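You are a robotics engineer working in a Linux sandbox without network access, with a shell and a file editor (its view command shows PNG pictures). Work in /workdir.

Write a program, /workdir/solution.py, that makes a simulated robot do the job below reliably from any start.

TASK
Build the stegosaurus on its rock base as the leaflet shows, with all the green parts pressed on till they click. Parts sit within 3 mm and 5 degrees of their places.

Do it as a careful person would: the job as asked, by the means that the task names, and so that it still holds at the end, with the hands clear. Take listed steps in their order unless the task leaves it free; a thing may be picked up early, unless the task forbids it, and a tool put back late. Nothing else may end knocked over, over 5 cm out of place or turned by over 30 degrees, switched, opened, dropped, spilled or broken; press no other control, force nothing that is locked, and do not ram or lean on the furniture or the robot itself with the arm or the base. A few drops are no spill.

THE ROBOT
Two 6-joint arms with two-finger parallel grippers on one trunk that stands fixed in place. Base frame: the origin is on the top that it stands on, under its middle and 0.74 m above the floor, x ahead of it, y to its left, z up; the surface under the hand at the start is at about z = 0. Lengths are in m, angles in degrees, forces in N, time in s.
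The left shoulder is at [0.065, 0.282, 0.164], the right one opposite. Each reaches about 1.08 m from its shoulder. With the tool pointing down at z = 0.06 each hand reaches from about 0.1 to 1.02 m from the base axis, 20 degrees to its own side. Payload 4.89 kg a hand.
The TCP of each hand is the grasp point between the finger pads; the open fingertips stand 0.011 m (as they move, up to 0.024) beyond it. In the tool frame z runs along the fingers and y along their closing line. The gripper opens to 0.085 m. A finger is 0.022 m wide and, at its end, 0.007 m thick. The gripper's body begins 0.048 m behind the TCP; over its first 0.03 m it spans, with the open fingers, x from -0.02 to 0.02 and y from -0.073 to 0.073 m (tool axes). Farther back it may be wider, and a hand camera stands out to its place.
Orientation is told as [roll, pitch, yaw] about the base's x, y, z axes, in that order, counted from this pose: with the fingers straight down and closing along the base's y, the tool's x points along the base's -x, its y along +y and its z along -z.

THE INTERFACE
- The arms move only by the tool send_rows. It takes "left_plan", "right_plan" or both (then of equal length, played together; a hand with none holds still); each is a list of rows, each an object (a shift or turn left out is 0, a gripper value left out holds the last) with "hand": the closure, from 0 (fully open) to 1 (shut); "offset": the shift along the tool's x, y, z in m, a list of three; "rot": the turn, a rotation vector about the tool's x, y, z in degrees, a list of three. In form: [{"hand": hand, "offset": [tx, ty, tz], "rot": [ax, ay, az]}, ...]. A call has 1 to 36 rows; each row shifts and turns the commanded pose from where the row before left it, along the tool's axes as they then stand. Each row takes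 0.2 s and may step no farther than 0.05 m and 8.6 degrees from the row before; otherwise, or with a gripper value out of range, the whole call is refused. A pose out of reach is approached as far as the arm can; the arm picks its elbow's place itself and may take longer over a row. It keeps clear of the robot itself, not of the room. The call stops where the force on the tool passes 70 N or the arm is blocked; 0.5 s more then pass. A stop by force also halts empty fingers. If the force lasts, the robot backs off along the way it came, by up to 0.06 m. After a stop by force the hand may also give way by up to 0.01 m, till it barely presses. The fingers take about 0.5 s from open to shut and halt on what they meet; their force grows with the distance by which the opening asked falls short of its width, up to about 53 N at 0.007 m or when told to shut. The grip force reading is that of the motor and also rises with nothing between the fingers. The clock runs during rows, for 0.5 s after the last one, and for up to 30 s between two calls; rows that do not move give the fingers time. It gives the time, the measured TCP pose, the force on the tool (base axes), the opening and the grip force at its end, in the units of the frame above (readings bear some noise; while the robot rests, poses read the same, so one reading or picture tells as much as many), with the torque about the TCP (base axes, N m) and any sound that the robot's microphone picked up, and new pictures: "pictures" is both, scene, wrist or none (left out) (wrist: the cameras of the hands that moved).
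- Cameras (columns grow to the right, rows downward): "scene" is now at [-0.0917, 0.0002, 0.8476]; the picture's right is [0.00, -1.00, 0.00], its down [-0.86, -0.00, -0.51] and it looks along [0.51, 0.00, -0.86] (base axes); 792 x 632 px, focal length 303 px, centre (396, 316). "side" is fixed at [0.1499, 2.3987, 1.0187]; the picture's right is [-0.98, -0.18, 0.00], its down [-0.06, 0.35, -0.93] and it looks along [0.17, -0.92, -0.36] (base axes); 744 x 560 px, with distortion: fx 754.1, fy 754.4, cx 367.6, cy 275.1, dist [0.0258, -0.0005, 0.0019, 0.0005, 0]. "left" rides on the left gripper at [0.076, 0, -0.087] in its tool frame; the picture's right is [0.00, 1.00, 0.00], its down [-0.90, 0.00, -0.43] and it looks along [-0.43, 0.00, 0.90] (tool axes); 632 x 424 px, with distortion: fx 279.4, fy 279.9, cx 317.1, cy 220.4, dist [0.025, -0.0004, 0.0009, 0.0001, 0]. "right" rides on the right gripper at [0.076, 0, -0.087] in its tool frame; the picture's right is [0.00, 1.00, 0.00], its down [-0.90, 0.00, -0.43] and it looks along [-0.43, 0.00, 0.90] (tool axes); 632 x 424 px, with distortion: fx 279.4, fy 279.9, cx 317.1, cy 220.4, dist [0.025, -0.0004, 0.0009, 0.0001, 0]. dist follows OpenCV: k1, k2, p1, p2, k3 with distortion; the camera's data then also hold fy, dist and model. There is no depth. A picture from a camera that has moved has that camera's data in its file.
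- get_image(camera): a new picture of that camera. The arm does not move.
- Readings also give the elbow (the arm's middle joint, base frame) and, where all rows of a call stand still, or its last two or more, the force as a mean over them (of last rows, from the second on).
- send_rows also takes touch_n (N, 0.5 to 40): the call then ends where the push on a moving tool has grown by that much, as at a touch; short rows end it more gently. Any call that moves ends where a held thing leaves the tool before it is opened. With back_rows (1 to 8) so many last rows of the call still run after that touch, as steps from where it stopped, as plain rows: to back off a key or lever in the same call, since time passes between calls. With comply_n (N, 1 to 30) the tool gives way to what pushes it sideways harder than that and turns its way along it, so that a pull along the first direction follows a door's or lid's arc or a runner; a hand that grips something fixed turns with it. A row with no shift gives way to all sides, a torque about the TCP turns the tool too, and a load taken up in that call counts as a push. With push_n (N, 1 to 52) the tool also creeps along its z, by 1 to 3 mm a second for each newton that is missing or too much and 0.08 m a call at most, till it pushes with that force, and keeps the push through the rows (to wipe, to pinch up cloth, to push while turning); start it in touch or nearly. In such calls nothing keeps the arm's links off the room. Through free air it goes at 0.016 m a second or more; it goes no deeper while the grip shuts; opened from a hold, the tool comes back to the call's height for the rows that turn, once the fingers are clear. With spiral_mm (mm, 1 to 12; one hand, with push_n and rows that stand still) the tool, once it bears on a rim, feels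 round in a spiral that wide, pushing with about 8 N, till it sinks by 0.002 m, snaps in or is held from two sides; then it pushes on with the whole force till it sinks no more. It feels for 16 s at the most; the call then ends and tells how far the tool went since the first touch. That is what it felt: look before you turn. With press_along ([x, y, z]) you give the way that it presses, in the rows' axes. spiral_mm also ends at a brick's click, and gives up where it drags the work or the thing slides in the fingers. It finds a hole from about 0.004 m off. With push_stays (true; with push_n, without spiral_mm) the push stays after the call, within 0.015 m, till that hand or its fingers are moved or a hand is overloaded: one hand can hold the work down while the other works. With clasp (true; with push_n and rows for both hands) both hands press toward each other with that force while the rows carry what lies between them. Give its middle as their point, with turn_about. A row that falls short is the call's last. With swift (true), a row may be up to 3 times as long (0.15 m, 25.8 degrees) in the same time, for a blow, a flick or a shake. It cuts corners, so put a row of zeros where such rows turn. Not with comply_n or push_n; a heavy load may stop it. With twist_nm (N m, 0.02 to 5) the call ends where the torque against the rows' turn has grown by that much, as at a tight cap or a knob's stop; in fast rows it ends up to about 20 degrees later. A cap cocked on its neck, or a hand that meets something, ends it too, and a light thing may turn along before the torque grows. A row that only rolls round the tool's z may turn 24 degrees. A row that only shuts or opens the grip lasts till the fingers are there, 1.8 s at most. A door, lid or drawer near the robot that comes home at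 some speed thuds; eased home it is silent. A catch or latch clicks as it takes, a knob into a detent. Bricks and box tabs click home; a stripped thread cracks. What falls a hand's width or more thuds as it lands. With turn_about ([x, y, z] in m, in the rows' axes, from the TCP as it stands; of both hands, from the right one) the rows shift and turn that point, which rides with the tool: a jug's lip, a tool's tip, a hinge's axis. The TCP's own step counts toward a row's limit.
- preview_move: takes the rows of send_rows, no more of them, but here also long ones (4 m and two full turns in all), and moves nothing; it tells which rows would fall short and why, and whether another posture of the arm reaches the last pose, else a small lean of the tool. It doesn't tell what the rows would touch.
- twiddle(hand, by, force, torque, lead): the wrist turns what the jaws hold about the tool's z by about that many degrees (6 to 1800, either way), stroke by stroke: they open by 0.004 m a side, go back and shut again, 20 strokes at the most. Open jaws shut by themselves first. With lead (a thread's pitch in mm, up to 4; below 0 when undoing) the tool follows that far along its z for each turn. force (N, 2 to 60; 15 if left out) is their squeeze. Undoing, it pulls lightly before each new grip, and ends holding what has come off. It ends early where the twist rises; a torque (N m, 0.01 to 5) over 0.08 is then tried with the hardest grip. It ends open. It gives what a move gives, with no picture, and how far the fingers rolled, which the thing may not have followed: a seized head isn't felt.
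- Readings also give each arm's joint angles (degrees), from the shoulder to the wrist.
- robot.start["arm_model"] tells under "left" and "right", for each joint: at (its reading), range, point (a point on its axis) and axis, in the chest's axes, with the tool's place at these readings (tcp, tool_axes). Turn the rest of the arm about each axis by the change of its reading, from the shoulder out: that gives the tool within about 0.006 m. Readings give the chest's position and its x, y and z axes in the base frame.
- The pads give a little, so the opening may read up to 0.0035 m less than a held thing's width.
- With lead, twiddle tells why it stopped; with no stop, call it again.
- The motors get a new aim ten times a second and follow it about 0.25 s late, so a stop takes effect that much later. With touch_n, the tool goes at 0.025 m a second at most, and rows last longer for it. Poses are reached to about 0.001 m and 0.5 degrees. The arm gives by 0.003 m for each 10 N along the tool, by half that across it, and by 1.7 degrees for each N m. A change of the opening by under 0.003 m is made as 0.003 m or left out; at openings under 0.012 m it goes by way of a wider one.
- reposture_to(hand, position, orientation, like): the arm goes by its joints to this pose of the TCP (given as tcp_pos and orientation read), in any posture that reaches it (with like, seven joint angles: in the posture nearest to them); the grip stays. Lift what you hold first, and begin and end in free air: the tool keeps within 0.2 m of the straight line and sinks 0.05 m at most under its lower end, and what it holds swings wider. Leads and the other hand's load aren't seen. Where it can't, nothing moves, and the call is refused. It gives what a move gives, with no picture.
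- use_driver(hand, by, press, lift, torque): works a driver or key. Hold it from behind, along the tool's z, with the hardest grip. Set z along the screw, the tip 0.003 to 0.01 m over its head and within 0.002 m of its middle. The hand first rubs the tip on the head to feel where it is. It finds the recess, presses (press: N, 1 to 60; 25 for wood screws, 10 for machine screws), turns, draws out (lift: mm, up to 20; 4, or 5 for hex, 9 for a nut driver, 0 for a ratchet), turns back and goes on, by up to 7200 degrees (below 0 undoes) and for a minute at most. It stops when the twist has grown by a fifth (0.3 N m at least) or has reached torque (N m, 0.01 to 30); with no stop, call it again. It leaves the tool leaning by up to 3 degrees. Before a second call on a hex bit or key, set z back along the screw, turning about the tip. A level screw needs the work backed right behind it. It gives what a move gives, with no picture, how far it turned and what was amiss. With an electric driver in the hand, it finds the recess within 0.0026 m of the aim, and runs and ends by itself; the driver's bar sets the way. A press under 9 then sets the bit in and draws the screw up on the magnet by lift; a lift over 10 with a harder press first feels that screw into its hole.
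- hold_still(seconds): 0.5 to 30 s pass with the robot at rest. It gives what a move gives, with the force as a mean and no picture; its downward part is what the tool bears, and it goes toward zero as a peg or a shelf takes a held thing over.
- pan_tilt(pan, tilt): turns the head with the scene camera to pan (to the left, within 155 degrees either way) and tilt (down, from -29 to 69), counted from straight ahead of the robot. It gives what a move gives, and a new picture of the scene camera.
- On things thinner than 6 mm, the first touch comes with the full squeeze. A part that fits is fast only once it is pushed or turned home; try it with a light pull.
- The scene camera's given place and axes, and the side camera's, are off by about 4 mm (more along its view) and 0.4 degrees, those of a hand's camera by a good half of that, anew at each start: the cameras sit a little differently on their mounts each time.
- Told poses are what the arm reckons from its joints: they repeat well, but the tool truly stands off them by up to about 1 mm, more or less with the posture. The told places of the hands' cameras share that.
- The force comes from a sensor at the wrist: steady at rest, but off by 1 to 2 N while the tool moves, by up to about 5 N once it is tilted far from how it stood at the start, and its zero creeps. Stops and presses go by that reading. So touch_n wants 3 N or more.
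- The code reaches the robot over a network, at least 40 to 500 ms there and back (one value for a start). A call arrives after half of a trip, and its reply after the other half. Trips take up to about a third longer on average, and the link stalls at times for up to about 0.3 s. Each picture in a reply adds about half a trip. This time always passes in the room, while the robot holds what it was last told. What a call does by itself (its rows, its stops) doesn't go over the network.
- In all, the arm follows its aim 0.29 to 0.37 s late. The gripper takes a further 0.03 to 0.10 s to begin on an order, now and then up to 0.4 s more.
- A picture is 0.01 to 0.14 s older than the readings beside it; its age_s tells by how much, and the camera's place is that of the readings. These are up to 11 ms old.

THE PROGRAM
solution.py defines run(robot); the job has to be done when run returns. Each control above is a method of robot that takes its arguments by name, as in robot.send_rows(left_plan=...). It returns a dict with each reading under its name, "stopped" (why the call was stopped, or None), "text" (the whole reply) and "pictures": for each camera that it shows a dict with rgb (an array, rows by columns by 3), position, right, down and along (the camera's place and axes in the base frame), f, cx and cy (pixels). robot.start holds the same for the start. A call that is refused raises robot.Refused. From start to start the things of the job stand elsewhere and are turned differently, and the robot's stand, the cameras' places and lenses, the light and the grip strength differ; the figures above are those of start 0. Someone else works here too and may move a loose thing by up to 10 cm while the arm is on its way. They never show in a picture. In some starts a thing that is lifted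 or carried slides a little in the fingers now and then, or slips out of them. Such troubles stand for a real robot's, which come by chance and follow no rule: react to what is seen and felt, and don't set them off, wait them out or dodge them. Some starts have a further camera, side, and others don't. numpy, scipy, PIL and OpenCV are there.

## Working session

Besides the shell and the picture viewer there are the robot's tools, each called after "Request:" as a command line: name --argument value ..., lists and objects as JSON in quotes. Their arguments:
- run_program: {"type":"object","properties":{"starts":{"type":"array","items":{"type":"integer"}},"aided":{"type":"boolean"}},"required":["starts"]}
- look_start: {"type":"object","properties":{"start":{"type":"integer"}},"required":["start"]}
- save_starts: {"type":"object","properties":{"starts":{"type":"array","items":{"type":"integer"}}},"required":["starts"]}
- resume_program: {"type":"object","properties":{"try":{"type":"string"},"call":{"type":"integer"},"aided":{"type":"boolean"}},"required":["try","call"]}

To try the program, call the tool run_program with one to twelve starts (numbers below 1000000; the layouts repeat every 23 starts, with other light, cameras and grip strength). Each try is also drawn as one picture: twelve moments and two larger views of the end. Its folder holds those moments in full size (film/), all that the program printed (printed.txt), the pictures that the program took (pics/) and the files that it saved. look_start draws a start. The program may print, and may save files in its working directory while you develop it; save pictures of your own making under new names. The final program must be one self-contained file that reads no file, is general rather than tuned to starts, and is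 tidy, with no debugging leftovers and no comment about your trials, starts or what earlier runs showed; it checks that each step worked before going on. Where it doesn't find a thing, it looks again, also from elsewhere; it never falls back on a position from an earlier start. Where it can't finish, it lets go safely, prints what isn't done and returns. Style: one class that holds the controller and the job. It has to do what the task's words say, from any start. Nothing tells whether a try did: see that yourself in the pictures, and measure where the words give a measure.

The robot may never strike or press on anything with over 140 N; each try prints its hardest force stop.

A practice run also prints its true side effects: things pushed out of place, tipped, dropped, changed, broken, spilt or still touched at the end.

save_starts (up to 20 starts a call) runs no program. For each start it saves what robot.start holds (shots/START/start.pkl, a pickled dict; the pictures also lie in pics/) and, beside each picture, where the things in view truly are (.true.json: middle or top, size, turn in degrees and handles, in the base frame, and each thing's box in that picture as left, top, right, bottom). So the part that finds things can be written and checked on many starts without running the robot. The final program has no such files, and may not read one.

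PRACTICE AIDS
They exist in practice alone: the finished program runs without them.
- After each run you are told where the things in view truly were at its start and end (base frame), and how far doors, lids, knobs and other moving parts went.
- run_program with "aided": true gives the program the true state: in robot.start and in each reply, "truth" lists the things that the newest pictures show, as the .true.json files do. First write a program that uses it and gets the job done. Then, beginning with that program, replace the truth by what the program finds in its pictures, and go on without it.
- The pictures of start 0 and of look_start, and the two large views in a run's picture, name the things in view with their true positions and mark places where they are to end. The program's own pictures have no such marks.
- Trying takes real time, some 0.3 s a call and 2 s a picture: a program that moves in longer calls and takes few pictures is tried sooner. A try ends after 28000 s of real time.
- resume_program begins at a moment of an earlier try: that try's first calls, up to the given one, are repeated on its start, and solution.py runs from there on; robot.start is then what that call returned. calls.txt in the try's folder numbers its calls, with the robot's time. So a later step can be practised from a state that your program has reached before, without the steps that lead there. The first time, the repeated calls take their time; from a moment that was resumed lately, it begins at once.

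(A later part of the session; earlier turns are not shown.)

```bash
cd /workdir; sed -n 1,420p dev/core.py
```

```text
"""Builds the stegosaurus kit on its rock base. Lengths are in mm and angles in degrees."""
from functools import lru_cache
from itertools import chain, islice, product
from types import SimpleNamespace as Record

import cv2
import numpy as np
from numpy.linalg import inv, norm
from scipy.spatial import ConvexHull
from scipy.spatial.transform import Rotation


# ---------------------------------------------------------------- frames

def frame(x=0.0, y=0.0, z=0.0, roll=0.0, pitch=0.0, yaw=0.0):
    pose = np.eye(4)
    pose[:3, :3] = Rotation.from_euler("xyz", [roll, pitch, yaw], degrees=True).as_matrix()
    pose[:3, 3] = x, y, z
    return pose


def unframe(pose):
    return np.r_[pose[:3, 3], Rotation.from_matrix(pose[:3, :3]).as_euler("xyz", degrees=True)]


def apply(pose, points):
    return np.asarray(points, float) @ pose[:3, :3].T + pose[:3, 3]


def unit(vectors):
    return vectors / (norm(vectors, axis=-1, keepdims=True) + 1e-12)


def wrap(angle, period=360):
    return (angle + period / 2) % period - period / 2


def upright(pose):
    x, y, z, _, _, yaw = unframe(pose)
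    return frame(x, y, z, yaw=yaw)


DOWN = np.diag([-1.0, 1.0, -1.0, 1.0])  # the tool's axes at orientation zero


# ---------------------------------------------------------------- the kit

def mirrored(*points):
    """The points (x, half width, z) on both sides of the middle plane."""
    return np.array([(x, side * y, z) for x, y, z in points for side in (1, -1)], float)


def block(x, y, length, width, low, high):
    return mirrored(*[(end * length / 2, width / 2, z) for end in (1, -1) for z in (low, high)]) + (x, y, 0)


def slot(x, y, length, width, z, slope=0.0):
    return np.array([(x + a * length / 2, y + b * width / 2, z + a * slope * length / 2)
                     for a, b in ((1, 1), (1, -1), (-1, -1), (-1, 1))])


def level(outline, z):
    return np.c_[outline, np.full(len(outline), z)]


def faces(solids):
    """The bounding planes of convex solids, padded to one array."""
    sets = [np.unique(ConvexHull(solid).equations.round(6), axis=0) for solid in solids]
    most = max(map(len, sets))
    return np.array([np.vstack([planes] + [planes[:1]] * (most - len(planes))) for planes in sets])


def outside(planes, points):
    """How far the nearest of the points lies outside convex solids."""
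    return (np.tensordot(points, planes[..., :3], (1, 2)) + planes[..., 3]).max(2).min()


def shape(solids, slots=(), colour=None, **facts):
    """A thing made of convex solids, with sample points along its edges and round its slots."""
    corners = np.vstack(solids)
    edges = [(a, b, True) for rim in slots for a, b in zip(rim, np.roll(rim, 1, axis=0))]
    for solid in solids:
        hull = ConvexHull(solid)
        for face, (triangle, neighbours) in enumerate(zip(hull.simplices, hull.neighbors)):
            for k, other in enumerate(neighbours):
                if other > face and hull.equations[face, :3] @ hull.equations[other, :3] < 0.9995:
                    edges.append((solid[triangle[k - 1]], solid[triangle[k - 2]], False))
    samples = {}
    for a, b, is_rim in edges:
        length = norm(b - a)
        count = int(max(1, (length - 1.6) / (0.9 + length / 60)))
        margin = min(0.8 / length, 0.4)
        for t in margin + (1 - 2 * margin) * (np.arange(count) + 0.5) / count:
            point = a + t * (b - a)
            samples[tuple(point.round(2))] = (*point, *unit(b - a), is_rim)
    samples = np.array(list(samples.values()))
    middle = (corners.min(0) + corners.max(0)) / 2
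    return Record(solids=solids, corners=corners, planes=faces(solids), points=samples[:, :3],
                  along=samples[:, 3:6], rim=samples[:, 6] > 0, middle=middle, colour=colour,
                  radius=norm(corners - middle, axis=1).max(), **facts)


def gap_between(one, pose, other, other_pose):
    """The gap between two shapes; below zero where they meet."""
    into = inv(pose) @ other_pose
    return min(outside(one.planes, apply(into, np.vstack([other.corners, other.points[::5]]))),
               outside(other.planes, apply(inv(into), np.vstack([one.corners, one.points[::5]]))))


def leg(*sections):
    rings = [mirrored(*[(end * x, y, z) for end in (1, -1) for x, y in ((a, b / 2), (0.55 * a, b))])
             for a, b, z in sections]
    circle = np.array([(np.cos(a), np.sin(a)) for a in np.radians(np.arange(0, 360, 30))])
    pin = np.vstack([level(3.1 * circle, 35.9), level(3.1 * circle, 42), level(2.1 * circle, 43)])
    return shape([np.vstack(pair) for pair in zip(rings, rings[1:])] + [pin], colour="green", period=180,
                 grip=Record(x=0, tip=21, turn=90, width=2 * sections[3][0]))


def plate(colour, tab, half, waist, height):
    blade = mirrored(*[(end * x, y, z) for end in (1, -1)
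                       for x, y, z in ((tab, 2.5, 10.4), (half, 2.5, waist), (1.5, 1.5, height))])
    return shape([blade, block(0, 0, 2 * tab, 5, 0, 10.41)], colour=colour, period=180,
                 grip=Record(x=0, tip=14, turn=180, width=5))


def spike():
    prong = np.array([(side * x, y, z) for side in (1, -1) for x, y, z in (
        (2.5, -2, 10), (2.5, 4, 10), (2.5, 4.7, 20.7), (2.5, 10.7, 20.7), (1, 15, 36.4), (1, 17, 36.4))])
    return shape([block(0, 0, 5, 8, 0, 10.01), prong, prong * (1, -1, 1)], colour="ivory", period=180,
                 grip=Record(x=0, tip=13, turn=90, width=5))


BOARD = frame(roll=-30.5)  # the leaflet leans back on its stand
ROCK = np.array([(-97.8, 27.9), (-46.6, 54), (65.1, 52.2), (104.2, 23.3),
                 (100.5, -32.5), (55.8, -57.7), (-79.1, -55.9), (-102.5, -18.7)])
KIT = {
    "base": shape(
        [np.vstack([level(ROCK, 14), level(1.08 * ROCK, 6), level(1.08 * ROCK, 0)])]
        + [block(x, side * y, length, 6, 13, 20) for x, y, length in ((-45, 13.5, 8), (45, 19, 14))
           for side in (1, -1)],
        [slot(0, -46, 44.5, 5.5, 14)], outline=level(ROCK, 14), period=360),
    "rack": shape([block(0, 0, 270, 100, 0, 10.2)], outline=slot(0, 0, 270, 100, 10.2), period=180),
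    "leaflet": shape([apply(BOARD, block(0, 1.5, 420, 3, 0, 297))],
                     outline=apply(BOARD, [(-210, 0, 0), (210, 0, 0), (210, 0, 297), (-210, 0, 297)]), period=360),
    "thin leg": leg((11, 8.5, 0), (11, 8.5, 10), (9, 7.5, 16), (11, 8.5, 29), (9, 8.5, 36)),
    "thick leg": leg((13, 10, 0), (13, 10, 10), (11, 9, 16), (17, 10, 29), (15, 10, 36)),
    "belly": shape(
        [mirrored((-86, 15, 24), (-50, 22, 24), (0, 27, 24), (50, 24, 24), (86, 16, 24), (-86, 14, 15),
                  (86, 16, 15), (-52, 25.5, 11), (55, 29, 12), (-66, 12, 0), (-53, 22, 0), (54, 27.7, 0),
                  (68, 15, 0))]
        + [block(x, 0, length, 12, 23, 30) for x, length in ((-71, 8), (0, 30), (71, 14))],
        colour="cream", period=360, grip=Record(x=0, tip=8, turn=0, width=56)),
    "back": shape(
        [mirrored(*[(end * x, y, z) for end in (1, -1) for x, y, z in (
            (55, 20, 0), (55, 18, 12), (55, 7, 27), (20, 26, 0), (22, 24, 17), (18, 7, 37))])],
        [slot(-38, 0, 13.5, 5.5, 31.6, 0.27), slot(0, 0, 16.5, 5.5, 37), slot(38, 0, 13.5, 5.5, 31.6, -0.27)],
        colour="green", period=180, grip=Record(x=0, tip=3, turn=0, width=51)),
    "neck": shape(
        [mirrored((14.5, 19, 0), (14.5, 18, 12), (14.5, 7, 27), (-62, 11, 0), (-62, 11, 10), (-62, 6, 17)),
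         block(-72.4, 0, 22.8, 18, 0, 4.7), block(-73, 0, 6, 9, 4, 11)],
        [slot(-40, 0, 8.5, 5.5, 19.9, 0.13), slot(-12, 0, 10.5, 5.5, 23.5, 0.13)],
        colour="green", period=360, grip=Record(x=-9, tip=3, turn=0, width=35)),
    "tail": shape(
        [mirrored((-14.5, 19, 0), (-14.5, 18, 12), (-14.5, 7, 27), (112.2, 9.8, 0), (112.2, 9.9, 7),
                  (112.2, 6.8, 15.5), (142, 3, 0), (142, 3, 4), (142, 2, 7))],
        [slot(x, 0, length, width, 25.7 - 0.091 * x, -0.091)
         for x, length, width in ((16, 10.5, 5.5), (46, 8.5, 5.5), (76, 5.5, 8.5), (104, 5.5, 8.5))],
        colour="green", period=360, grip=Record(x=9, tip=3, turn=180, width=35)),
    "head": shape(
        [mirrored((-34, 5, 0), (-37, 4, 5), (-32, 4, 11), (-12, 12, 0), (-11, 12.2, 12), (-12, 6, 20),
                  (9.5, 11, 0), (9.5, 11, 12), (6, 6, 20))],
        colour="green", period=360, grip=Record(x=-5, tip=3, turn=0, width=24)),
    "red plate": plate("red", 8, 18, 26.4, 48.4),
    "orange plate": plate("orange", 6.5, 15, 23.4, 41.4),
    "yellow plate": plate("yellow", 5, 12, 20.4, 34.4),
    "pink plate": plate("pink", 4, 9.5, 18.3, 29.3),
    "spike": spike(),
    "plaque": shape([block(0, 0, 44, 5, 0, 8.31), block(0, 0, 52, 5, 8.3, 24.2)], colour="black", period=180,
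                    grip=Record(x=0, tip=11, turn=0, width=5)),
}
RACK_SLOTS = [frame(x, y, 4.4) for x in (-100, -50, 0, 50, 100) for y in (30, -30)]

# Hue (the angle of log red/green and log blue/green), its tolerance, and the least strength.
COLOURS = {"green": (-138, 25, 0.2), "cream": (-75, 15, 0.13), "red": (2, 10, 0.3),
           "orange": (-36, 18, 0.3), "yellow": (-78, 15, 0.35), "pink": (24, 12, 0.18)}


# ---------------------------------------------------------------- the hand

STROKE = 85.0


def reach(opening):
    """How far the fingertips stand beyond the TCP."""
    return np.interp(opening, [0, 8, 17, 34, 42, 51, 68, 85], [24, 24.3, 24.1, 23.3, 22, 20.7, 16.8, 10.8])


CAMERA = block(70, 0, 60, 60, -120, -68)


def gripper(opening):
    """Convex solids that enclose the gripper, in the tool's frame."""
    tip, pad = reach(opening), opening / 2
    finger = [block(0, pad + 3.7, 23.6, 8.5, tip - 39, tip + 0.8),
              np.vstack([block(0, pad + 7, 16, 4, tip - 9, tip - 8), block(0, pad + 18, 20, 28, tip - 50, tip - 46)]),
              np.vstack([block(0, pad + 12, 30, 28, tip - 56, tip - 38), block(0, 22, 42, 40, -90, -70),
                         block(0, pad + 28, 30, 16, tip - 62, tip - 48)])]
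    return finger + [solid * (1, -1, 1) for solid in finger] + [block(0, 0, 80, 80, -140, -62)]


@lru_cache(maxsize=None)
def hand_shape(opening):
    return shape(gripper(opening) + [CAMERA])


def arm_spheres(start, hand, goal):
    """Spheres (x, y, z, radius) that cover an arm with its tool at a pose."""
    model, chest = start["arm_model"][hand], 1000 * np.array(start["chest position"])
    joints = [(1000 * np.array(point) + chest, np.array(axis))
              for point, axis in zip(model["point"], model["axis"]) if any(axis)]
    rest = frame(*1000 * np.array(model["tcp"]) + chest)
    rest[:3, :3] = np.transpose(model["tool_axes"])
    angles = np.zeros(len(joints))
    for _ in range(40):
        link, points, axes = np.eye(4), [], []
        for (point, axis), angle in zip(joints, angles):
            points.append(apply(link, point))
            axes.append(link[:3, :3] @ axis)
            turn = np.eye(4)
            turn[:3, :3] = Rotation.from_rotvec(axis * angle).as_matrix()
            link = link @ frame(*point) @ turn @ frame(*-point)
        tool, points, axes = link @ rest, np.array(points), np.array(axes)
        error = np.r_[(goal - tool)[:3, 3], 300 * Rotation.from_matrix((goal @ inv(tool))[:3, :3]).as_rotvec()]
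        if norm(error) < 1:
            break
        jacobian = np.c_[np.cross(axes, tool[:3, 3] - points), 300 * axes]
        change = np.linalg.solve(jacobian @ jacobian.T + 100 * np.eye(len(joints)), jacobian @ error)
        angles += change * min(1, 0.4 / abs(change).max())
    elbow = points[2] + axes[1] * ((points[1] - points[2]) @ axes[1])
    links = [(points[0], points[1], 62), (points[1], elbow, 50), (points[2], points[3], 45),
             (points[3], points[4], 62), (points[4], points[5], 55), (points[5], apply(tool, (0, 0, -60)), 45),
             (apply(tool, (0, 0, -95)), apply(tool, (70, 0, -95)), 38)]
    return np.vstack([np.linspace([*a, radius], [*b, radius], 15) for a, b, radius in links])


def head_grip(lean):
    """The tool's pose, relative to the head, for holding the model by it."""
    return frame(-5, 0, 7, pitch=-lean) @ frame(z=16) @ DOWN


def leaflet_gap(pose, spheres):
    local = apply(inv(pose @ BOARD), spheres[:, :3])
    return (norm(local - local.clip([-210, 0, 0], [210, 3, 297]), axis=1) - spheres[:, 3]).min()


# ---------------------------------------------------------------- pictures

def camera_pose(picture):
    left, _, right = np.linalg.svd(np.c_[picture["right"], picture["down"], picture["along"]])
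    pose = np.eye(4)
    pose[:3, :3], pose[:3, 3] = left @ right, 1000 * np.asarray(picture["position"])
    return pose


def project(view, points):
    """Pixels of points in the camera's frame."""
    x, y = points[..., 0] / points[..., 2], points[..., 1] / points[..., 2]
    k1, k2, p1, p2 = view.dist[:4]
    r = np.minimum(x * x + y * y, 4)
    gain = 1 + k1 * r + k2 * r * r
    bent = np.stack([x * gain + 2 * p1 * x * y + p2 * (r + 2 * x * x),
                     y * gain + 2 * p2 * x * y + p1 * (r + 2 * y * y)], -1)
    return bent * view.focal + view.centre


def pixels(view, points):
    return project(view, apply(inv(view.camera), points))


def point_at(view, pixel, z):
    """The point at height z that a pixel shows."""
    ray = np.r_[(pixel - view.centre) / view.focal, 1]
    for _ in range(4):
        ray[:2] += (pixel - project(view, ray)) / view.focal
    ray, eye = view.camera[:3, :3] @ ray, view.camera[:3, 3]
    return eye + ray * (z - eye[2]) / ray[2]


def sample(image, where):
    return cv2.remap(image, where.astype(np.float32), None, cv2.INTER_CUBIC)


def cast(planes, eye, rays):
    """The distance along each ray to the nearest solid, and the normal of the face that it meets."""
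    slant = np.tensordot(rays, planes[..., :3], (1, 2))
    t = -(planes[..., :3] @ eye + planes[..., 3]) / np.where(abs(slant) < 1e-12, 1e-12, slant)
    entries = np.where(slant < 0, t, -np.inf)
    enter, leave = entries.max(2), np.where(slant >= 0, t, np.inf).min(2)
    enter = np.where((enter < leave) & (enter > 0), enter, np.inf)
    each, solid = np.arange(len(rays)), enter.argmin(1)
    return enter[each, solid], planes[solid, entries[each, solid].argmax(1), :3]


def visible_edges(view, kind, pose, blockers):
    """Which of a thing's edge samples show as clean edges in a view, and which of those are outlines."""
    model = KIT[kind]
    local = apply(inv(view.camera) @ pose, model.points)
    at = project(view, local)
    size = np.array(view.image.shape[1::-1])
    index = np.flatnonzero((local[:, 2] > 20) & (at > 8).all(1) & (at < size - 8).all(1))
    eye = apply(inv(pose), view.camera[:3, 3])
    rays, distance = unit(model.points[index] - eye), norm(model.points[index] - eye, axis=1)
    across = np.cross(rays, model.along[index])
    good, across = norm(across, axis=1) > 0.3, unit(across)
    (depth_a, normal_a), (depth_b, normal_b) = (cast(model.planes, eye, rays + s * 2e-4 * across) for s in (1, -1))
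    near, far = np.minimum(depth_a, depth_b), np.maximum(depth_a, depth_b)
    outline = np.isinf(far)
    good &= abs(near - distance) < np.where(outline, 1.5, 0.5)
    good &= (far > near + 1) | ((normal_a * normal_b).sum(1) < 0.95) | model.rim[index]
    for side, depth, normal in ((1, depth_a, normal_a), (-1, depth_b, normal_b)):
        depth_beside, normal_beside = cast(model.planes, eye, rays + side * 0.007 * across)
        good &= (np.isinf(depth) == np.isinf(depth_beside)) & (outline | ((normal * normal_beside).sum(1) > 0.8))
    for planes, place in blockers:
        into = inv(place) @ pose
        for side in (1, -1):
            beside = (rays[good] + side * 0.008 * across[good]) @ into[:3, :3].T
            good[good] = cast(planes, apply(into, eye), beside)[0] > distance[good] - 1
    return index[good], (outline | model.rim[index])[good]


def find_edges(view, at, along, radius):
    """The colour edge across each expected one: its place, its normal and a weight."""
    normal = along @ [[0, 1], [-1, 0]]
    steps = np.arange(-radius - 1, radius + 1.01, 0.25)
    line = at[:, None] + normal[:, None] * steps[:, None]
    profile = sum(sample(view.image, line + k * along[:, None]) for k in (-1, 0, 1)) / 3
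    slope, steps = norm(profile[:, 4:] - profile[:, :-4], axis=2), steps[2:-2]
    peak = (slope[:, 1:-1] >= slope[:, :-2]) & (slope[:, 1:-1] > slope[:, 2:])
    merit = peak * np.sqrt(slope[:, 1:-1]) * np.exp(-(steps[1:-1] / radius) ** 2)
    best, each = merit.argmax(1) + 1, np.arange(len(at))
    before, top, after = (slope[each, best + k] for k in (-1, 0, 1))
    offset = steps[best] + np.clip(0.125 * (before - after) / np.minimum(before - 2 * top + after, -1e-6), -0.2, 0.2)
    return at + normal * offset[:, None], normal, np.clip((top - 2.5) / 12, 0, 1) * (merit.max(1) > 0)


def colour_mask(view, colour):
    red, green, blue = np.moveaxis(np.log(view.image / view.grey + 0.1), 2, 0)
    strength = np.hypot(red - green, blue - green)
    if colour == "ivory":
        around = cv2.morphologyEx(green, cv2.MORPH_OPEN, np.ones((19, 19), np.uint8))
        mask = (strength < 0.16) & (green > around + 0.1) & (green > 0.05)
    elif colour == "black":
        mask = (strength < 0.16) & (green < -0.4)
    else:
        hue, tolerance, least = COLOURS[colour]
        mask = (abs(wrap(np.degrees(np.arctan2(blue - green, red - green)) - hue)) < tolerance) & (strength > least)
    return mask.astype(np.uint8)


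def silhouette(view, solids, pose, corner=(0, 0), size=None):
    mask = np.zeros(size or view.image.shape[:2], np.uint8)
    for solid in solids:
        outline = cv2.convexHull(((pixels(view, apply(pose, solid)) - corner) * 16).astype(np.int32))
        cv2.fillConvexPoly(mask, outline, 255, cv2.LINE_8, 4)
    return mask > 0


def match_blob(view, blob, corner, kind):
    """The pose of a standing part whose silhouette covers a blob best, and their overlap."""
    model = KIT[kind]
    centre = np.argwhere(blob).mean(0)[::-1] + corner
    aim = point_at(view, centre, model.middle[2])

    def attempt(yaw):
        pose = frame(*aim, yaw=yaw) @ frame(*-model.middle)
        drawn = silhouette(view, model.solids, pose, corner, blob.shape)
        if drawn.any():
            seen = point_at(view, np.argwhere(drawn).mean(0)[::-1] + corner, model.middle[2])
            pose[:2, 3] += (aim - seen)[:2]
            drawn = silhouette(view, model.solids, pose, corner, blob.shape)
        return (drawn & blob).sum() / (drawn | blob).sum(), yaw, pose, drawn.sum()

    if not 0.5 < attempt(0)[3] / blob.sum() < 2.2:
        return None, 0.0
    coarse = max((attempt(yaw) for yaw in range(0, model.period, 12)), key=lambda result: result[0])
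    best = max((attempt(coarse[1] + turn) for turn in range(-8, 9, 2)), key=lambda result: result[0])
    return best[2], best[0]


def standing_parts(view):
    """(kind, pose, overlap) of the green parts and the belly that a view shows standing on the table."""
    found = []
    for colour in ("green", "cream"):
        mask = cv2.morphologyEx(colour_mask(view, colour), cv2.MORPH_OPEN, np.ones((3, 3), np.uint8))
        for contour in cv2.findContours(mask, cv2.RETR_EXTERNAL, cv2.CHAIN_APPROX_NONE)[0]:
            x, y, width, height = cv2.boundingRect(contour)
            if cv2.contourArea(contour) < 40 or min(x, y) < 2 or x + width > mask.shape[1] - 2:
                continue
            margin = max(width, height) // 2
            corner = np.array([x - margin, y - margin])
            blob = np.zeros((height + 2 * margin, width + 2 * margin), np.uint8)
            blob = cv2.drawContours(blob, [contour - corner], 0, 1, -1) > 0
            matches = [(kind, *match_blob(view, blob, corner, kind))
                       for kind in KIT if KIT[kind].colour == colour]
            best = max(matches, key=lambda match: match[2])
            if best[2] > 0.68:
                found.append(best)
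    return found


def find_outline(views, kind, xs, ys, yaws):
    """The pose on a grid at which a large thing's outline lies best on the pictures' edges."""
    outline = KIT[kind].outline
    spans = [(a, b, int(norm(b - a) / 30) + 3) for a, b in zip(outline, np.roll(outline, 1, axis=0))]
    points = np.array([a + (b - a) * (k + 0.5) / count for a, b, count in spans for k in range(count)])
    along = np.array([unit(b - a) for a, b, count in spans for _ in range(count)])
    grid = np.stack(np.meshgrid(xs, ys, [0]), -1).reshape(-1, 1, 3)
    scores = np.zeros((len(yaws), len(grid)))
    for view in views:
        image = np.log(cv2.GaussianBlur(view.image, (0, 0), 1.0) + 15)
```

```bash
cd /workdir; sed -n 420,820p dev/core.py
```

```text
        image = np.log(cv2.GaussianBlur(view.image, (0, 0), 1.0) + 15)
        field = (((cv2.Sobel(image, -1, 1, 0) + 1j * cv2.Sobel(image, -1, 0, 1)) / 8) ** 2).mean(2)
        field = field / (abs(field) + 0.012 ** 2)
        field = np.dstack([field.real, field.imag]).astype(np.float32)
        for score, yaw in zip(scores, yaws):
            turn = frame(yaw=yaw)
            spots = grid + apply(turn, points)
            at = pixels(view, spots)
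            heading = -(unit(pixels(view, spots + apply(turn, along)) - at) @ [1, 1j]) ** 2
            seen = sample(field, at)
            score += (seen[..., 0] * heading.real + seen[..., 1] * heading.imag).mean(1)
    turn, spot = np.unravel_index(scores.argmax(), scores.shape)
    return frame(*grid[spot, 0], yaw=yaws[turn])


def from_table(kind):
    """Whether a kind of part is laid out on the table, not in the rack."""
    return KIT[kind].colour in ("green", "cream")


def middle(thing):
    return apply(thing.pose, KIT[thing.kind].middle)


def in_line(thing, eye, target):
    """Whether the line of sight to a target meets a thing."""
    eye, target = apply(inv(thing.pose), [eye, target])
    return np.isfinite(cast(KIT[thing.kind].planes, eye, unit(target - eye)[None])[0][0])


# ---------------------------------------------------------------- parts that lie anyhow

def tangent_planes(view, contour):
    """Planes through the camera that touch a blob from all sides."""
    eye = view.camera[:3, 3]
    rays = unit(np.array([point_at(view, pixel, 0) for pixel in contour]) - eye)
    axis = unit(rays.mean(0))
    ways = Rotation.from_rotvec(np.radians(np.arange(0, 360, 20))[:, None] * axis).apply(
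        unit(np.cross(axis, (0, 1, 0))))
    normals = unit(ways - ((rays / (rays @ axis)[:, None]) @ ways.T).max(0)[:, None] * axis)
    return np.c_[normals, normals @ eye]


def poses_between(corners, planes):
    """Some unlike poses in which a shape touches all the planes best."""
    corners = corners[ConvexHull(corners).vertices]

    def rank(turns):
        room = planes[:, 3] - (planes[:, :3] @ turns.as_matrix() @ corners.T).max(2)
        shifts = room @ np.linalg.pinv(planes[:, :3]).T
        order = abs(room - shifts @ planes[:, :3].T).mean(1).argsort()
        return turns[order], shifts[order]

    chance = np.random.default_rng(0)
    turns = rank(Rotation.from_quat(chance.normal(size=(6000, 4))))[0]
    jitter = Rotation.from_rotvec(chance.normal(0, 0.08, (300, 3)))
    poses = []
    for _ in range(16):
        near, shifts = rank(jitter * turns[0])
        poses.append(frame(*shifts[0], *near[0].as_euler("xyz", degrees=True)))
        turns = turns[(turns * turns[0].inv()).magnitude() > 0.45]
    return poses


def rested(kind, pose):
    """The nearest pose in which a part rests on one of its faces, on the table, the rack or the base."""
    model = KIT[kind]
    sides, centre = ConvexHull(model.corners).equations, model.points.mean(0)
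    feet = centre - sides[:, :3] * (sides[:, :3] @ centre + sides[:, 3])[:, None]
    normals = sides[(feet @ sides[:, :3].T + sides[:, 3]).max(1) < 1e-6, :3] @ pose[:3, :3].T
    lowest = normals[normals[:, 2].argmin()]
    turn = np.eye(4)
    turn[:3, :3] = Rotation.from_rotvec(unit(np.cross(lowest, (0, 0, -1))) * np.arccos(min(-lowest[2], 1))).as_matrix()
    pivot = frame(*apply(pose, centre))
    pose = pivot @ turn @ inv(pivot) @ pose
    height = apply(pose, model.corners)[:, 2].min()
    return frame(z=min((0, 10.2, 14), key=lambda floor: abs(floor - height)) - height) @ pose


def pinches(part):
    """(merit, tool pose, width) for the ways to pinch a part between opposite faces."""
    model, far = KIT[part.kind], 1e5
    floor = max(apply(part.pose, model.corners)[:, 2].min(), 0)
    pitch = max(1, model.radius / 30)
    span = np.arange(-model.radius, model.radius, pitch)
    grid = np.stack(np.meshgrid(span, [0], span), -1).reshape(-1, 3)
    normals = model.planes[..., :3].reshape(-1, 3)
    normals = np.unique((normals * np.sign(normals @ (1, 0.3, 0.07))[:, None]).round(3), axis=0) @ part.pose[:3, :3].T
    for normal in unit(normals[abs(normals[:, 2]) < 0.7]):
        across = unit(np.cross(normal, (0, 0, -1)))
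        axes = frame(*middle(part))
        axes[:3, :3] = np.c_[across, normal, np.cross(across, normal)]
        into = inv(part.pose) @ axes
        front, back = (far - cast(model.planes, apply(into, eye), unit(grid - eye) @ into[:3, :3].T)[0]
                       for eye in ((0, far, 0), (0, -far, 0)))
        solid = np.isfinite(front + back)
        cells, front, back = grid[solid], front[solid], back[solid]
        for lean in (0, 20, -20, 45, -45):
            leaning = axes @ frame(pitch=lean)
            x, _, z = apply(frame(pitch=-lean), cells).T
            for shift in np.arange(x.min() - 7, x.max() + 7, 2 * pitch) if leaning[2, 2] < -0.65 else ():
                between = abs(x - shift) < 12
                for depth in pinch_depths(leaning, shift, z[between], front[between], back[between], floor):
                    covered = between & (z < depth + 1)
                    high, low = front[covered].max(), back[covered].max()
                    touched = (abs(x - shift) < 10) & (z < depth - 0.5) & (front + back > high + low - 0.6)
                    area = touched.sum() * pitch ** 2
                    if area >= 4 and high + low < 72:
                        merit = min(area, 40) / 10 - abs(cells[touched, 0].mean()) / 15 - 10 * (1 + leaning[2, 2])
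                        tool = leaning @ frame(shift, (high - low) / 2, depth - reach(high + low))
                        yield from ((merit, tool @ frame(yaw=flip), round(high + low)) for flip in (0, 180))


def pinch_depths(axes, shift, z, front, back, floor):
    """How far along their axis the fingertips may go past a part: down to the floor, and less."""
    half = (front.max() + back.max()) / 2 + 12
    tips = apply(axes, block(shift, (front.max() - back.max()) / 2, 22, 2 * half, 0, 0))
    deepest = min((tips[:, 2].min() - floor - 1) / -axes[2, 2], z.min() + 30)
    return [depth for depth in deepest - np.array([0, 5, 12]) if depth > z.min() + 2]


def can_stand(tool, width):
    """Whether a part can be stood on the table with the tool at this pose relative to it."""
    return tool[2, 2] < -0.64 and apply(tool, hand_shape(width + 8).corners)[:, 2].min() > -1


# ---------------------------------------------------------------- the job

def step(name, kind, hand, parent, x, y, z, depth, aid=None):
    return Record(name=name, kind=kind, hand=hand, parent=parent, seat=frame(x, y, z), depth=depth, aid=aid)


# The leaflet's steps: what goes where on what, how deep it sinks in, and how the other hand keeps the
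# model from tipping meanwhile (by pressing on its back with so many newtons, or by holding its head).
STEPS = [
    step("plaque", "plaque", "left", "base", 0, -46, 6, 8),
    step("first front leg", "thin leg", "right", "base", -45, -13.5, 14, 6),
    step("second front leg", "thin leg", "right", "base", -45, 13.5, 14, 6),
    step("first hind leg", "thick leg", "right", "base", 45, -19, 14, 6),
    step("second hind leg", "thick leg", "right", "base", 45, 19, 14, 6),
    step("belly", "belly", "right", "base", 0, 0, 50, 7),
    step("back", "back", "right", "belly", 0, 0, 24, 6),
    step("neck", "neck", "right", "belly", -71, 0, 24, 6, 25),
    step("tail", "tail", "left", "belly", 71, 0, 24, 6, 25),
    step("head", "head", "right", "neck", -73, 0, 5, 6, 50),
    step("front orange plate", "orange plate", "left", "back", -38, 0, 23, 10, "head"),
    step("red plate", "red plate", "left", "back", 0, 0, 27, 10, "head"),
    step("hind orange plate", "orange plate", "left", "back", 38, 0, 23, 10, "head"),
    step("pink neck plate", "pink plate", "left", "neck", -40, 0, 10, 10, "head"),
    step("yellow neck plate", "yellow plate", "left", "neck", -12, 0, 14, 10, "head"),
    step("yellow tail plate", "yellow plate", "left", "tail", 16, 0, 14, 10, "head"),
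    step("pink tail plate", "pink plate", "left", "tail", 46, 0, 11.5, 10, "head"),
    step("inner spike", "spike", "left", "tail", 76, 0, 9, 10, "head"),
    step("outer spike", "spike", "left", "tail", 104, 0, 6.5, 10, "head"),
]
HAND = {each.kind: each.hand for each in STEPS}
SIDE = {"left": 1, "right": -1}
OTHER = {"left": "right", "right": "left"}
HIGH = 320.0  # the height of the TCP for looking over the table and for waiting
# How far ahead, how far to its own side and how far turned a hand looks over the table.
LOOKOUTS = ((460, 240, 0), (440, 240, 50), (570, 300, 0), (420, 380, 0), (560, 120, 0), (600, 440, 0))
WAITING = ((400, 470), (490, 470), (500, 330), (440, 300), (470, 240))
AREAS = {"base": ((360, 660), (-230, 150)), "rack": ((380, 680), (80, 480))}
SEEN = 0.5  # the share of a thing's edges that must be found where its pose puts them

# How far a pose may be off, along and about the axes of the table or the tool, before it is fitted to pictures.
ON_TABLE = (5, 5, 0.5, 0.2, 0.2, 8)
ON_MODEL = (1.5, 1.5, 0.8, 0.3, 0.3, 1.5)
IN_HAND = (1.5, 1.5, 0.5, 1.5, 1.5, 2)
SLID = (4, 1, 4, 2, 8, 3)
ROUGH = (6, 6, 4, 0.4, 0.4, 8)
RESTING = (5, 5, 0.1, 0.1, 0.1, 12)
ANYHOW = (4, 4, 4, 12, 12, 12)
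MOUNT = (3, 3, 3, 0.4, 0.4, 0.4)


class Builder:
    """The controller of both arms, and the job. A step that goes wrong raises RuntimeError."""

    def __init__(self, robot):
        self.robot = robot
        self.start = self.reply = robot.start
        self.mount = {hand: inv(self.tool(hand)) @ camera_pose(robot.start["pictures"][hand]) for hand in SIDE}
        self.mount_error = {hand: np.eye(4) for hand in SIDE}
        self.tint = {}
        self.loose = []
        self.built = {}
        self.rack = None
        self.stray = None
        self.leaflet = Record(kind="leaflet", pose=None, home=None)
        self.held = {hand: None for hand in SIDE}
        self.aid = {hand: None for hand in SIDE}
        self.clicked = False
        self.silent = []

    def things(self):
        return [*self.loose, *self.built.values(), *([self.rack] if self.rack else [])]

    def forget(self, part):
        self.loose = [thing for thing in self.loose if thing is not part]

    def lose(self, hand):
        """Notes that the hand's part is now astray, somewhere below the hand."""
        self.stray, self.held[hand] = self.held[hand], None
        self.stray.pose = self.tool(hand) @ self.stray.pose

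    # ------------------------------------------------------------ moving

    def tool(self, hand):
        return frame(*1000 * np.array(self.reply[hand + "_tcp_pos"]), *self.reply[hand + "_orientation"]) @ DOWN

    def opening(self, hand):
        return 1000 * self.reply[hand + "_opening"]

    def send(self, hand, rows, **options):
        """Plays rows; returns whether they were ended by the touch or the fit that they felt for."""
        for first in range(0, len(rows), 36):
            chunk = {k: v for k, v in options.items() if k != "pictures" or first + 36 >= len(rows)}
            self.reply = self.robot.send_rows(**{hand + "_plan": rows[first:first + 36]}, **chunk)
            self.clicked |= "snap" in self.reply["text"]
            part = self.held[hand]
            if part is not None and ("left the tool" in self.reply["text"] or self.opening(hand) < 1.5):
                self.lose(hand)
                raise RuntimeError(f"the {part.kind} slipped out of the fingers")
            if "out of reach" in self.reply["text"]:
                raise RuntimeError(f"the {hand} hand fell short")
            if self.reply["stopped"]:
                if "touch_n" in options or "spiral_mm" in options:
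                    return True
                raise RuntimeError(self.reply["stopped"])
        return False

    def rows(self, hand, goals, stride=45.0, swing=8.4):
        """Rows along straight lines through the goals, turning the way that the wrist allows."""
        here, rows = unframe(self.tool(hand) @ DOWN), []
        free_yaw = here[5] - SIDE[hand] * self.reply[hand + "_joint angles"][-1]
        for goal in goals:
            there = unframe(goal @ DOWN)
            there[5] = free_yaw + wrap(there[5] - free_yaw)
            way = there - here
            if abs(way).max() < 0.01:
                continue
            count = int(max(norm(way[:3]) / stride, abs(way[3:]).sum() / swing)) + 1
            poses = [frame(*here + way * k / count) @ DOWN for k in range(count + 1)]
            for before, after in zip(poses, poses[1:]):
                change = inv(before) @ after
                rows.append({"offset": (change[:3, 3] / 1000).tolist(),
                             "rot": Rotation.from_matrix(change[:3, :3]).as_rotvec(degrees=True).tolist()})
            here = there
        return rows

    def reaches(self, hand, *goals):
        reply = self.robot.preview_move(**{hand + "_plan": self.rows(hand, goals, 150, 35) or [{}]})
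        return "short" not in reply["text"]

    def move(self, hand, *goals, opening=None, stride=45.0, still=0, **options):
        if len(goals) > 1 and not self.reaches(hand, *goals):
            raise RuntimeError(f"a place is out of the {hand} hand's reach")
        rows = self.rows(hand, goals, stride) + [{} for _ in range(still)] or [{}]
        if opening is not None:
            rows[0]["hand"] = float(np.clip(1 - opening / STROKE, 0, 1))
        return self.send(hand, rows, **options)

    def grip(self, hand, opening):
        self.move(hand, opening=opening, still=2)

    def rise(self, hand, height, **options):
        self.move(hand, frame(z=height) @ self.tool(hand), stride=12, **options)

    def push(self, hand, force, seconds, **options):
        """Presses straight down, however the tool leans."""
        down = (-self.tool(hand)[2, :3]).tolist()
        return self.send(hand, [{} for _ in range(round(5 * seconds))], push_n=force, press_along=down, **options)

    def flying_height(self, hand, *poses):
        """The least height of the TCP at which the hand and its load clear what stands along a path."""
        load = self.held[hand]
        hanging = np.array([(0, 60, 25), (0, -60, 25)]) if load is None else apply(load.pose, KIT[load.kind].corners)
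        below = max(-(hanging @ pose[2, :3]).min() for pose in poses)
        path = np.vstack([np.linspace(a[:2, 3], b[:2, 3], 12) for a, b in zip(poses, poses[1:])])
        top = 56.0
        for thing in self.things():
            points = apply(thing.pose, KIT[thing.kind].points[::4])
            near = norm(points[:, None, :2] - path, axis=2).min(1) < max(60, norm(hanging[:, :2], axis=1).max() + 25)
            top = points[near, 2].max(initial=top)
        return top + below + 15

    def route(self, hand, goal):
        """The way to a pose: up, round the leaflet, over all else that stands, and down."""
        here = self.tool(hand)
        front = apply(self.leaflet.pose, KIT["leaflet"].corners)[:, 0].max() + 70
        path = [here, goal]
        if norm((goal - here)[:2, 3]) > 90:
            path[1:1] = [frame(max(0, front - pose[0, 3])) @ pose for pose in path]
        height = self.flying_height(hand, *path)
        heights = np.maximum(height, [here[2, 3]] * (len(path) // 2) + [goal[2, 3]] * (len(path) // 2))
        return [frame(z=z - pose[2, 3]) @ pose for z, pose in zip(heights, path)] + [goal]

    def clearance(self, tool, opening, *ignored):
        """The gap between the hand at a pose and the things around it."""
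        planes = faces(gripper(opening) + [CAMERA])
        return min(outside(planes, apply(inv(tool) @ thing.pose, KIT[thing.kind].points))
                   for thing in self.things() + [self.leaflet] if all(thing is not other for other in ignored))

    def room(self, hand, pose):
        """The gap between an arm and the leaflet with the tool at a pose."""
        return leaflet_gap(self.leaflet.pose, arm_spheres(self.start, hand, pose))

    def park(self, hand, wide=False):
        """Has the hand wait at its own side; wide, so that the other one may cross the middle."""
        spots = [frame(x, SIDE[hand] * y, HIGH) @ DOWN for x, y in WAITING if wide or y < 400]
        goal = max(spots, key=lambda spot: min(self.room(hand, spot), 20))
        if norm((goal - self.tool(hand))[:3, 3]) > 10:
            self.move(hand, *self.route(hand, goal))

    # ------------------------------------------------------------ seeing

    def view_of(self, name):
        picture = self.reply["pictures"][name]
        image = cv2.GaussianBlur(picture["rgb"].astype(np.float32), (0, 0), 0.6)
        if name not in self.tint:
            self.tint[name] = np.median(((image + 4) / (image[..., 1:2] + 4)).reshape(-1, 3), axis=0)
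        view = Record(hand=name, image=image, grey=self.tint[name] * np.median(image[:260, :, 1] + 4),
                      camera=camera_pose(picture), focal=np.array([picture["f"], picture.get("fy", picture["f"])]),
                      centre=np.array([picture["cx"], picture["cy"]]) - 0.5,
                      dist=picture.get("dist", np.zeros(5)))
        if name in SIDE:
            view.tool = self.tool(name)
            view.told = view.tool @ self.mount[name]
            view.camera = view.told @ self.mount_error[name]
            view.gripper = faces(gripper(self.opening(name)))
        return view

    def look(self, hand, *goals, opening=None):
        self.move(hand, *goals, opening=opening, still=2, pictures="wrist")
        return self.view_of(hand)

    def surveys(self, hand, first=0):
        """Views over the table, one from each lookout that the leaflet leaves free."""
        for index, (x, y, yaw) in enumerate(LOOKOUTS[first:], first):
            goal = frame(x, SIDE[hand] * y, HIGH, pitch=15, yaw=SIDE[hand] * yaw) @ DOWN
            if index == 0 or self.room(hand, goal) > 12:
                yield self.look(hand, *self.route(hand, goal), opening=None if self.held[hand] else STROKE)

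    def blockers(self, view, thing, pose):
        """What may hide a thing from a view."""
        found = [(view.gripper, view.tool)]
        load = self.held[view.hand]
        if load is not None and load is not thing:
            found.append((KIT[load.kind].planes, view.tool @ load.pose))
        eye, target = view.camera[:3, 3], apply(pose, KIT[thing.kind].middle)
        sight = eye + (target - eye) * np.linspace(0, 1, 12)[:, None]
        for other in self.things():
            model = KIT[other.kind]
            if other is not thing and norm(sight - middle(other), axis=1).min() < model.radius + KIT[thing.kind].radius:
                found.append((model.planes, other.pose))
        return found

    def fit(self, thing, views, spread, radii=(5, 3, 2), calibrate=False):
        """Moves a thing's pose onto the edges in the views; returns the share of its edges that were found."""
        model, hand = KIT[thing.kind], views[0].hand
        carriers = [view.tool if thing is self.held[hand] else np.eye(4) for view in views]
        axes = np.eye(12)
        axes[:6, :6] = np.kron(np.eye(2), thing.pose[:3, :3])
        trust = axes.T @ np.diag(1 / np.r_[spread, MOUNT if calibrate else np.full(6, 1e-4)] ** 2) @ axes
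        prior = thing.pose, np.eye(4) if calibrate else self.mount_error[hand]
        for radius in radii:
            matches = []
            for view, carrier in zip(views, carriers):
                view.camera = view.told @ self.mount_error[hand]
                pose = carrier @ thing.pose
                index, outline = visible_edges(view, thing.kind, pose, self.blockers(view, thing, pose))
                if len(index):
                    points = model.points[index]
                    at = pixels(view, apply(pose, points))
                    along = unit(pixels(view, apply(pose, points + 0.1 * model.along[index])) - at)
                    worth = np.where(outline, 1.0, 0.3)
                    matches.append((view, carrier, points, worth, *find_edges(view, at, along, radius)))
            if not matches:
                return 0.0
            for _ in range(3):
                matrix = trust
                pull = trust @ np.r_[unframe(inv(prior[0]) @ thing.pose),
                                     unframe(inv(prior[1]) @ self.mount_error[hand])]
                found = expected = 0.0
                for view, carrier, points, worth, edges, normals, weights in matches:
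                    to_camera = inv(view.told @ self.mount_error[hand]) @ carrier @ thing.pose
                    local = apply(to_camera, points)
                    miss = ((project(view, local) - edges) * normals).sum(1)
                    slope = view.focal * normals / local[:, 2:]
                    slope = np.c_[slope, -(slope * local[:, :2]).sum(1) / local[:, 2]]
                    own = slope @ to_camera[:3, :3]
                    jacobian = np.c_[own, np.radians(np.cross(points, own)),
                                     -slope, -np.radians(np.cross(local, slope))]
                    weight = worth * weights / (1 + (miss / (0.2 * radius)) ** 2) / 0.6 ** 2
                    matrix = matrix + jacobian.T @ (jacobian * weight[:, None])
                    pull = pull + jacobian.T @ (weight * miss)
                    found += (worth * np.exp(-(miss / 0.8) ** 2) * (weights > 0.15)).sum()
                    expected += worth.sum()
                change = -np.linalg.solve(matrix, pull)
                thing.pose = thing.pose @ frame(*change[:6])
```

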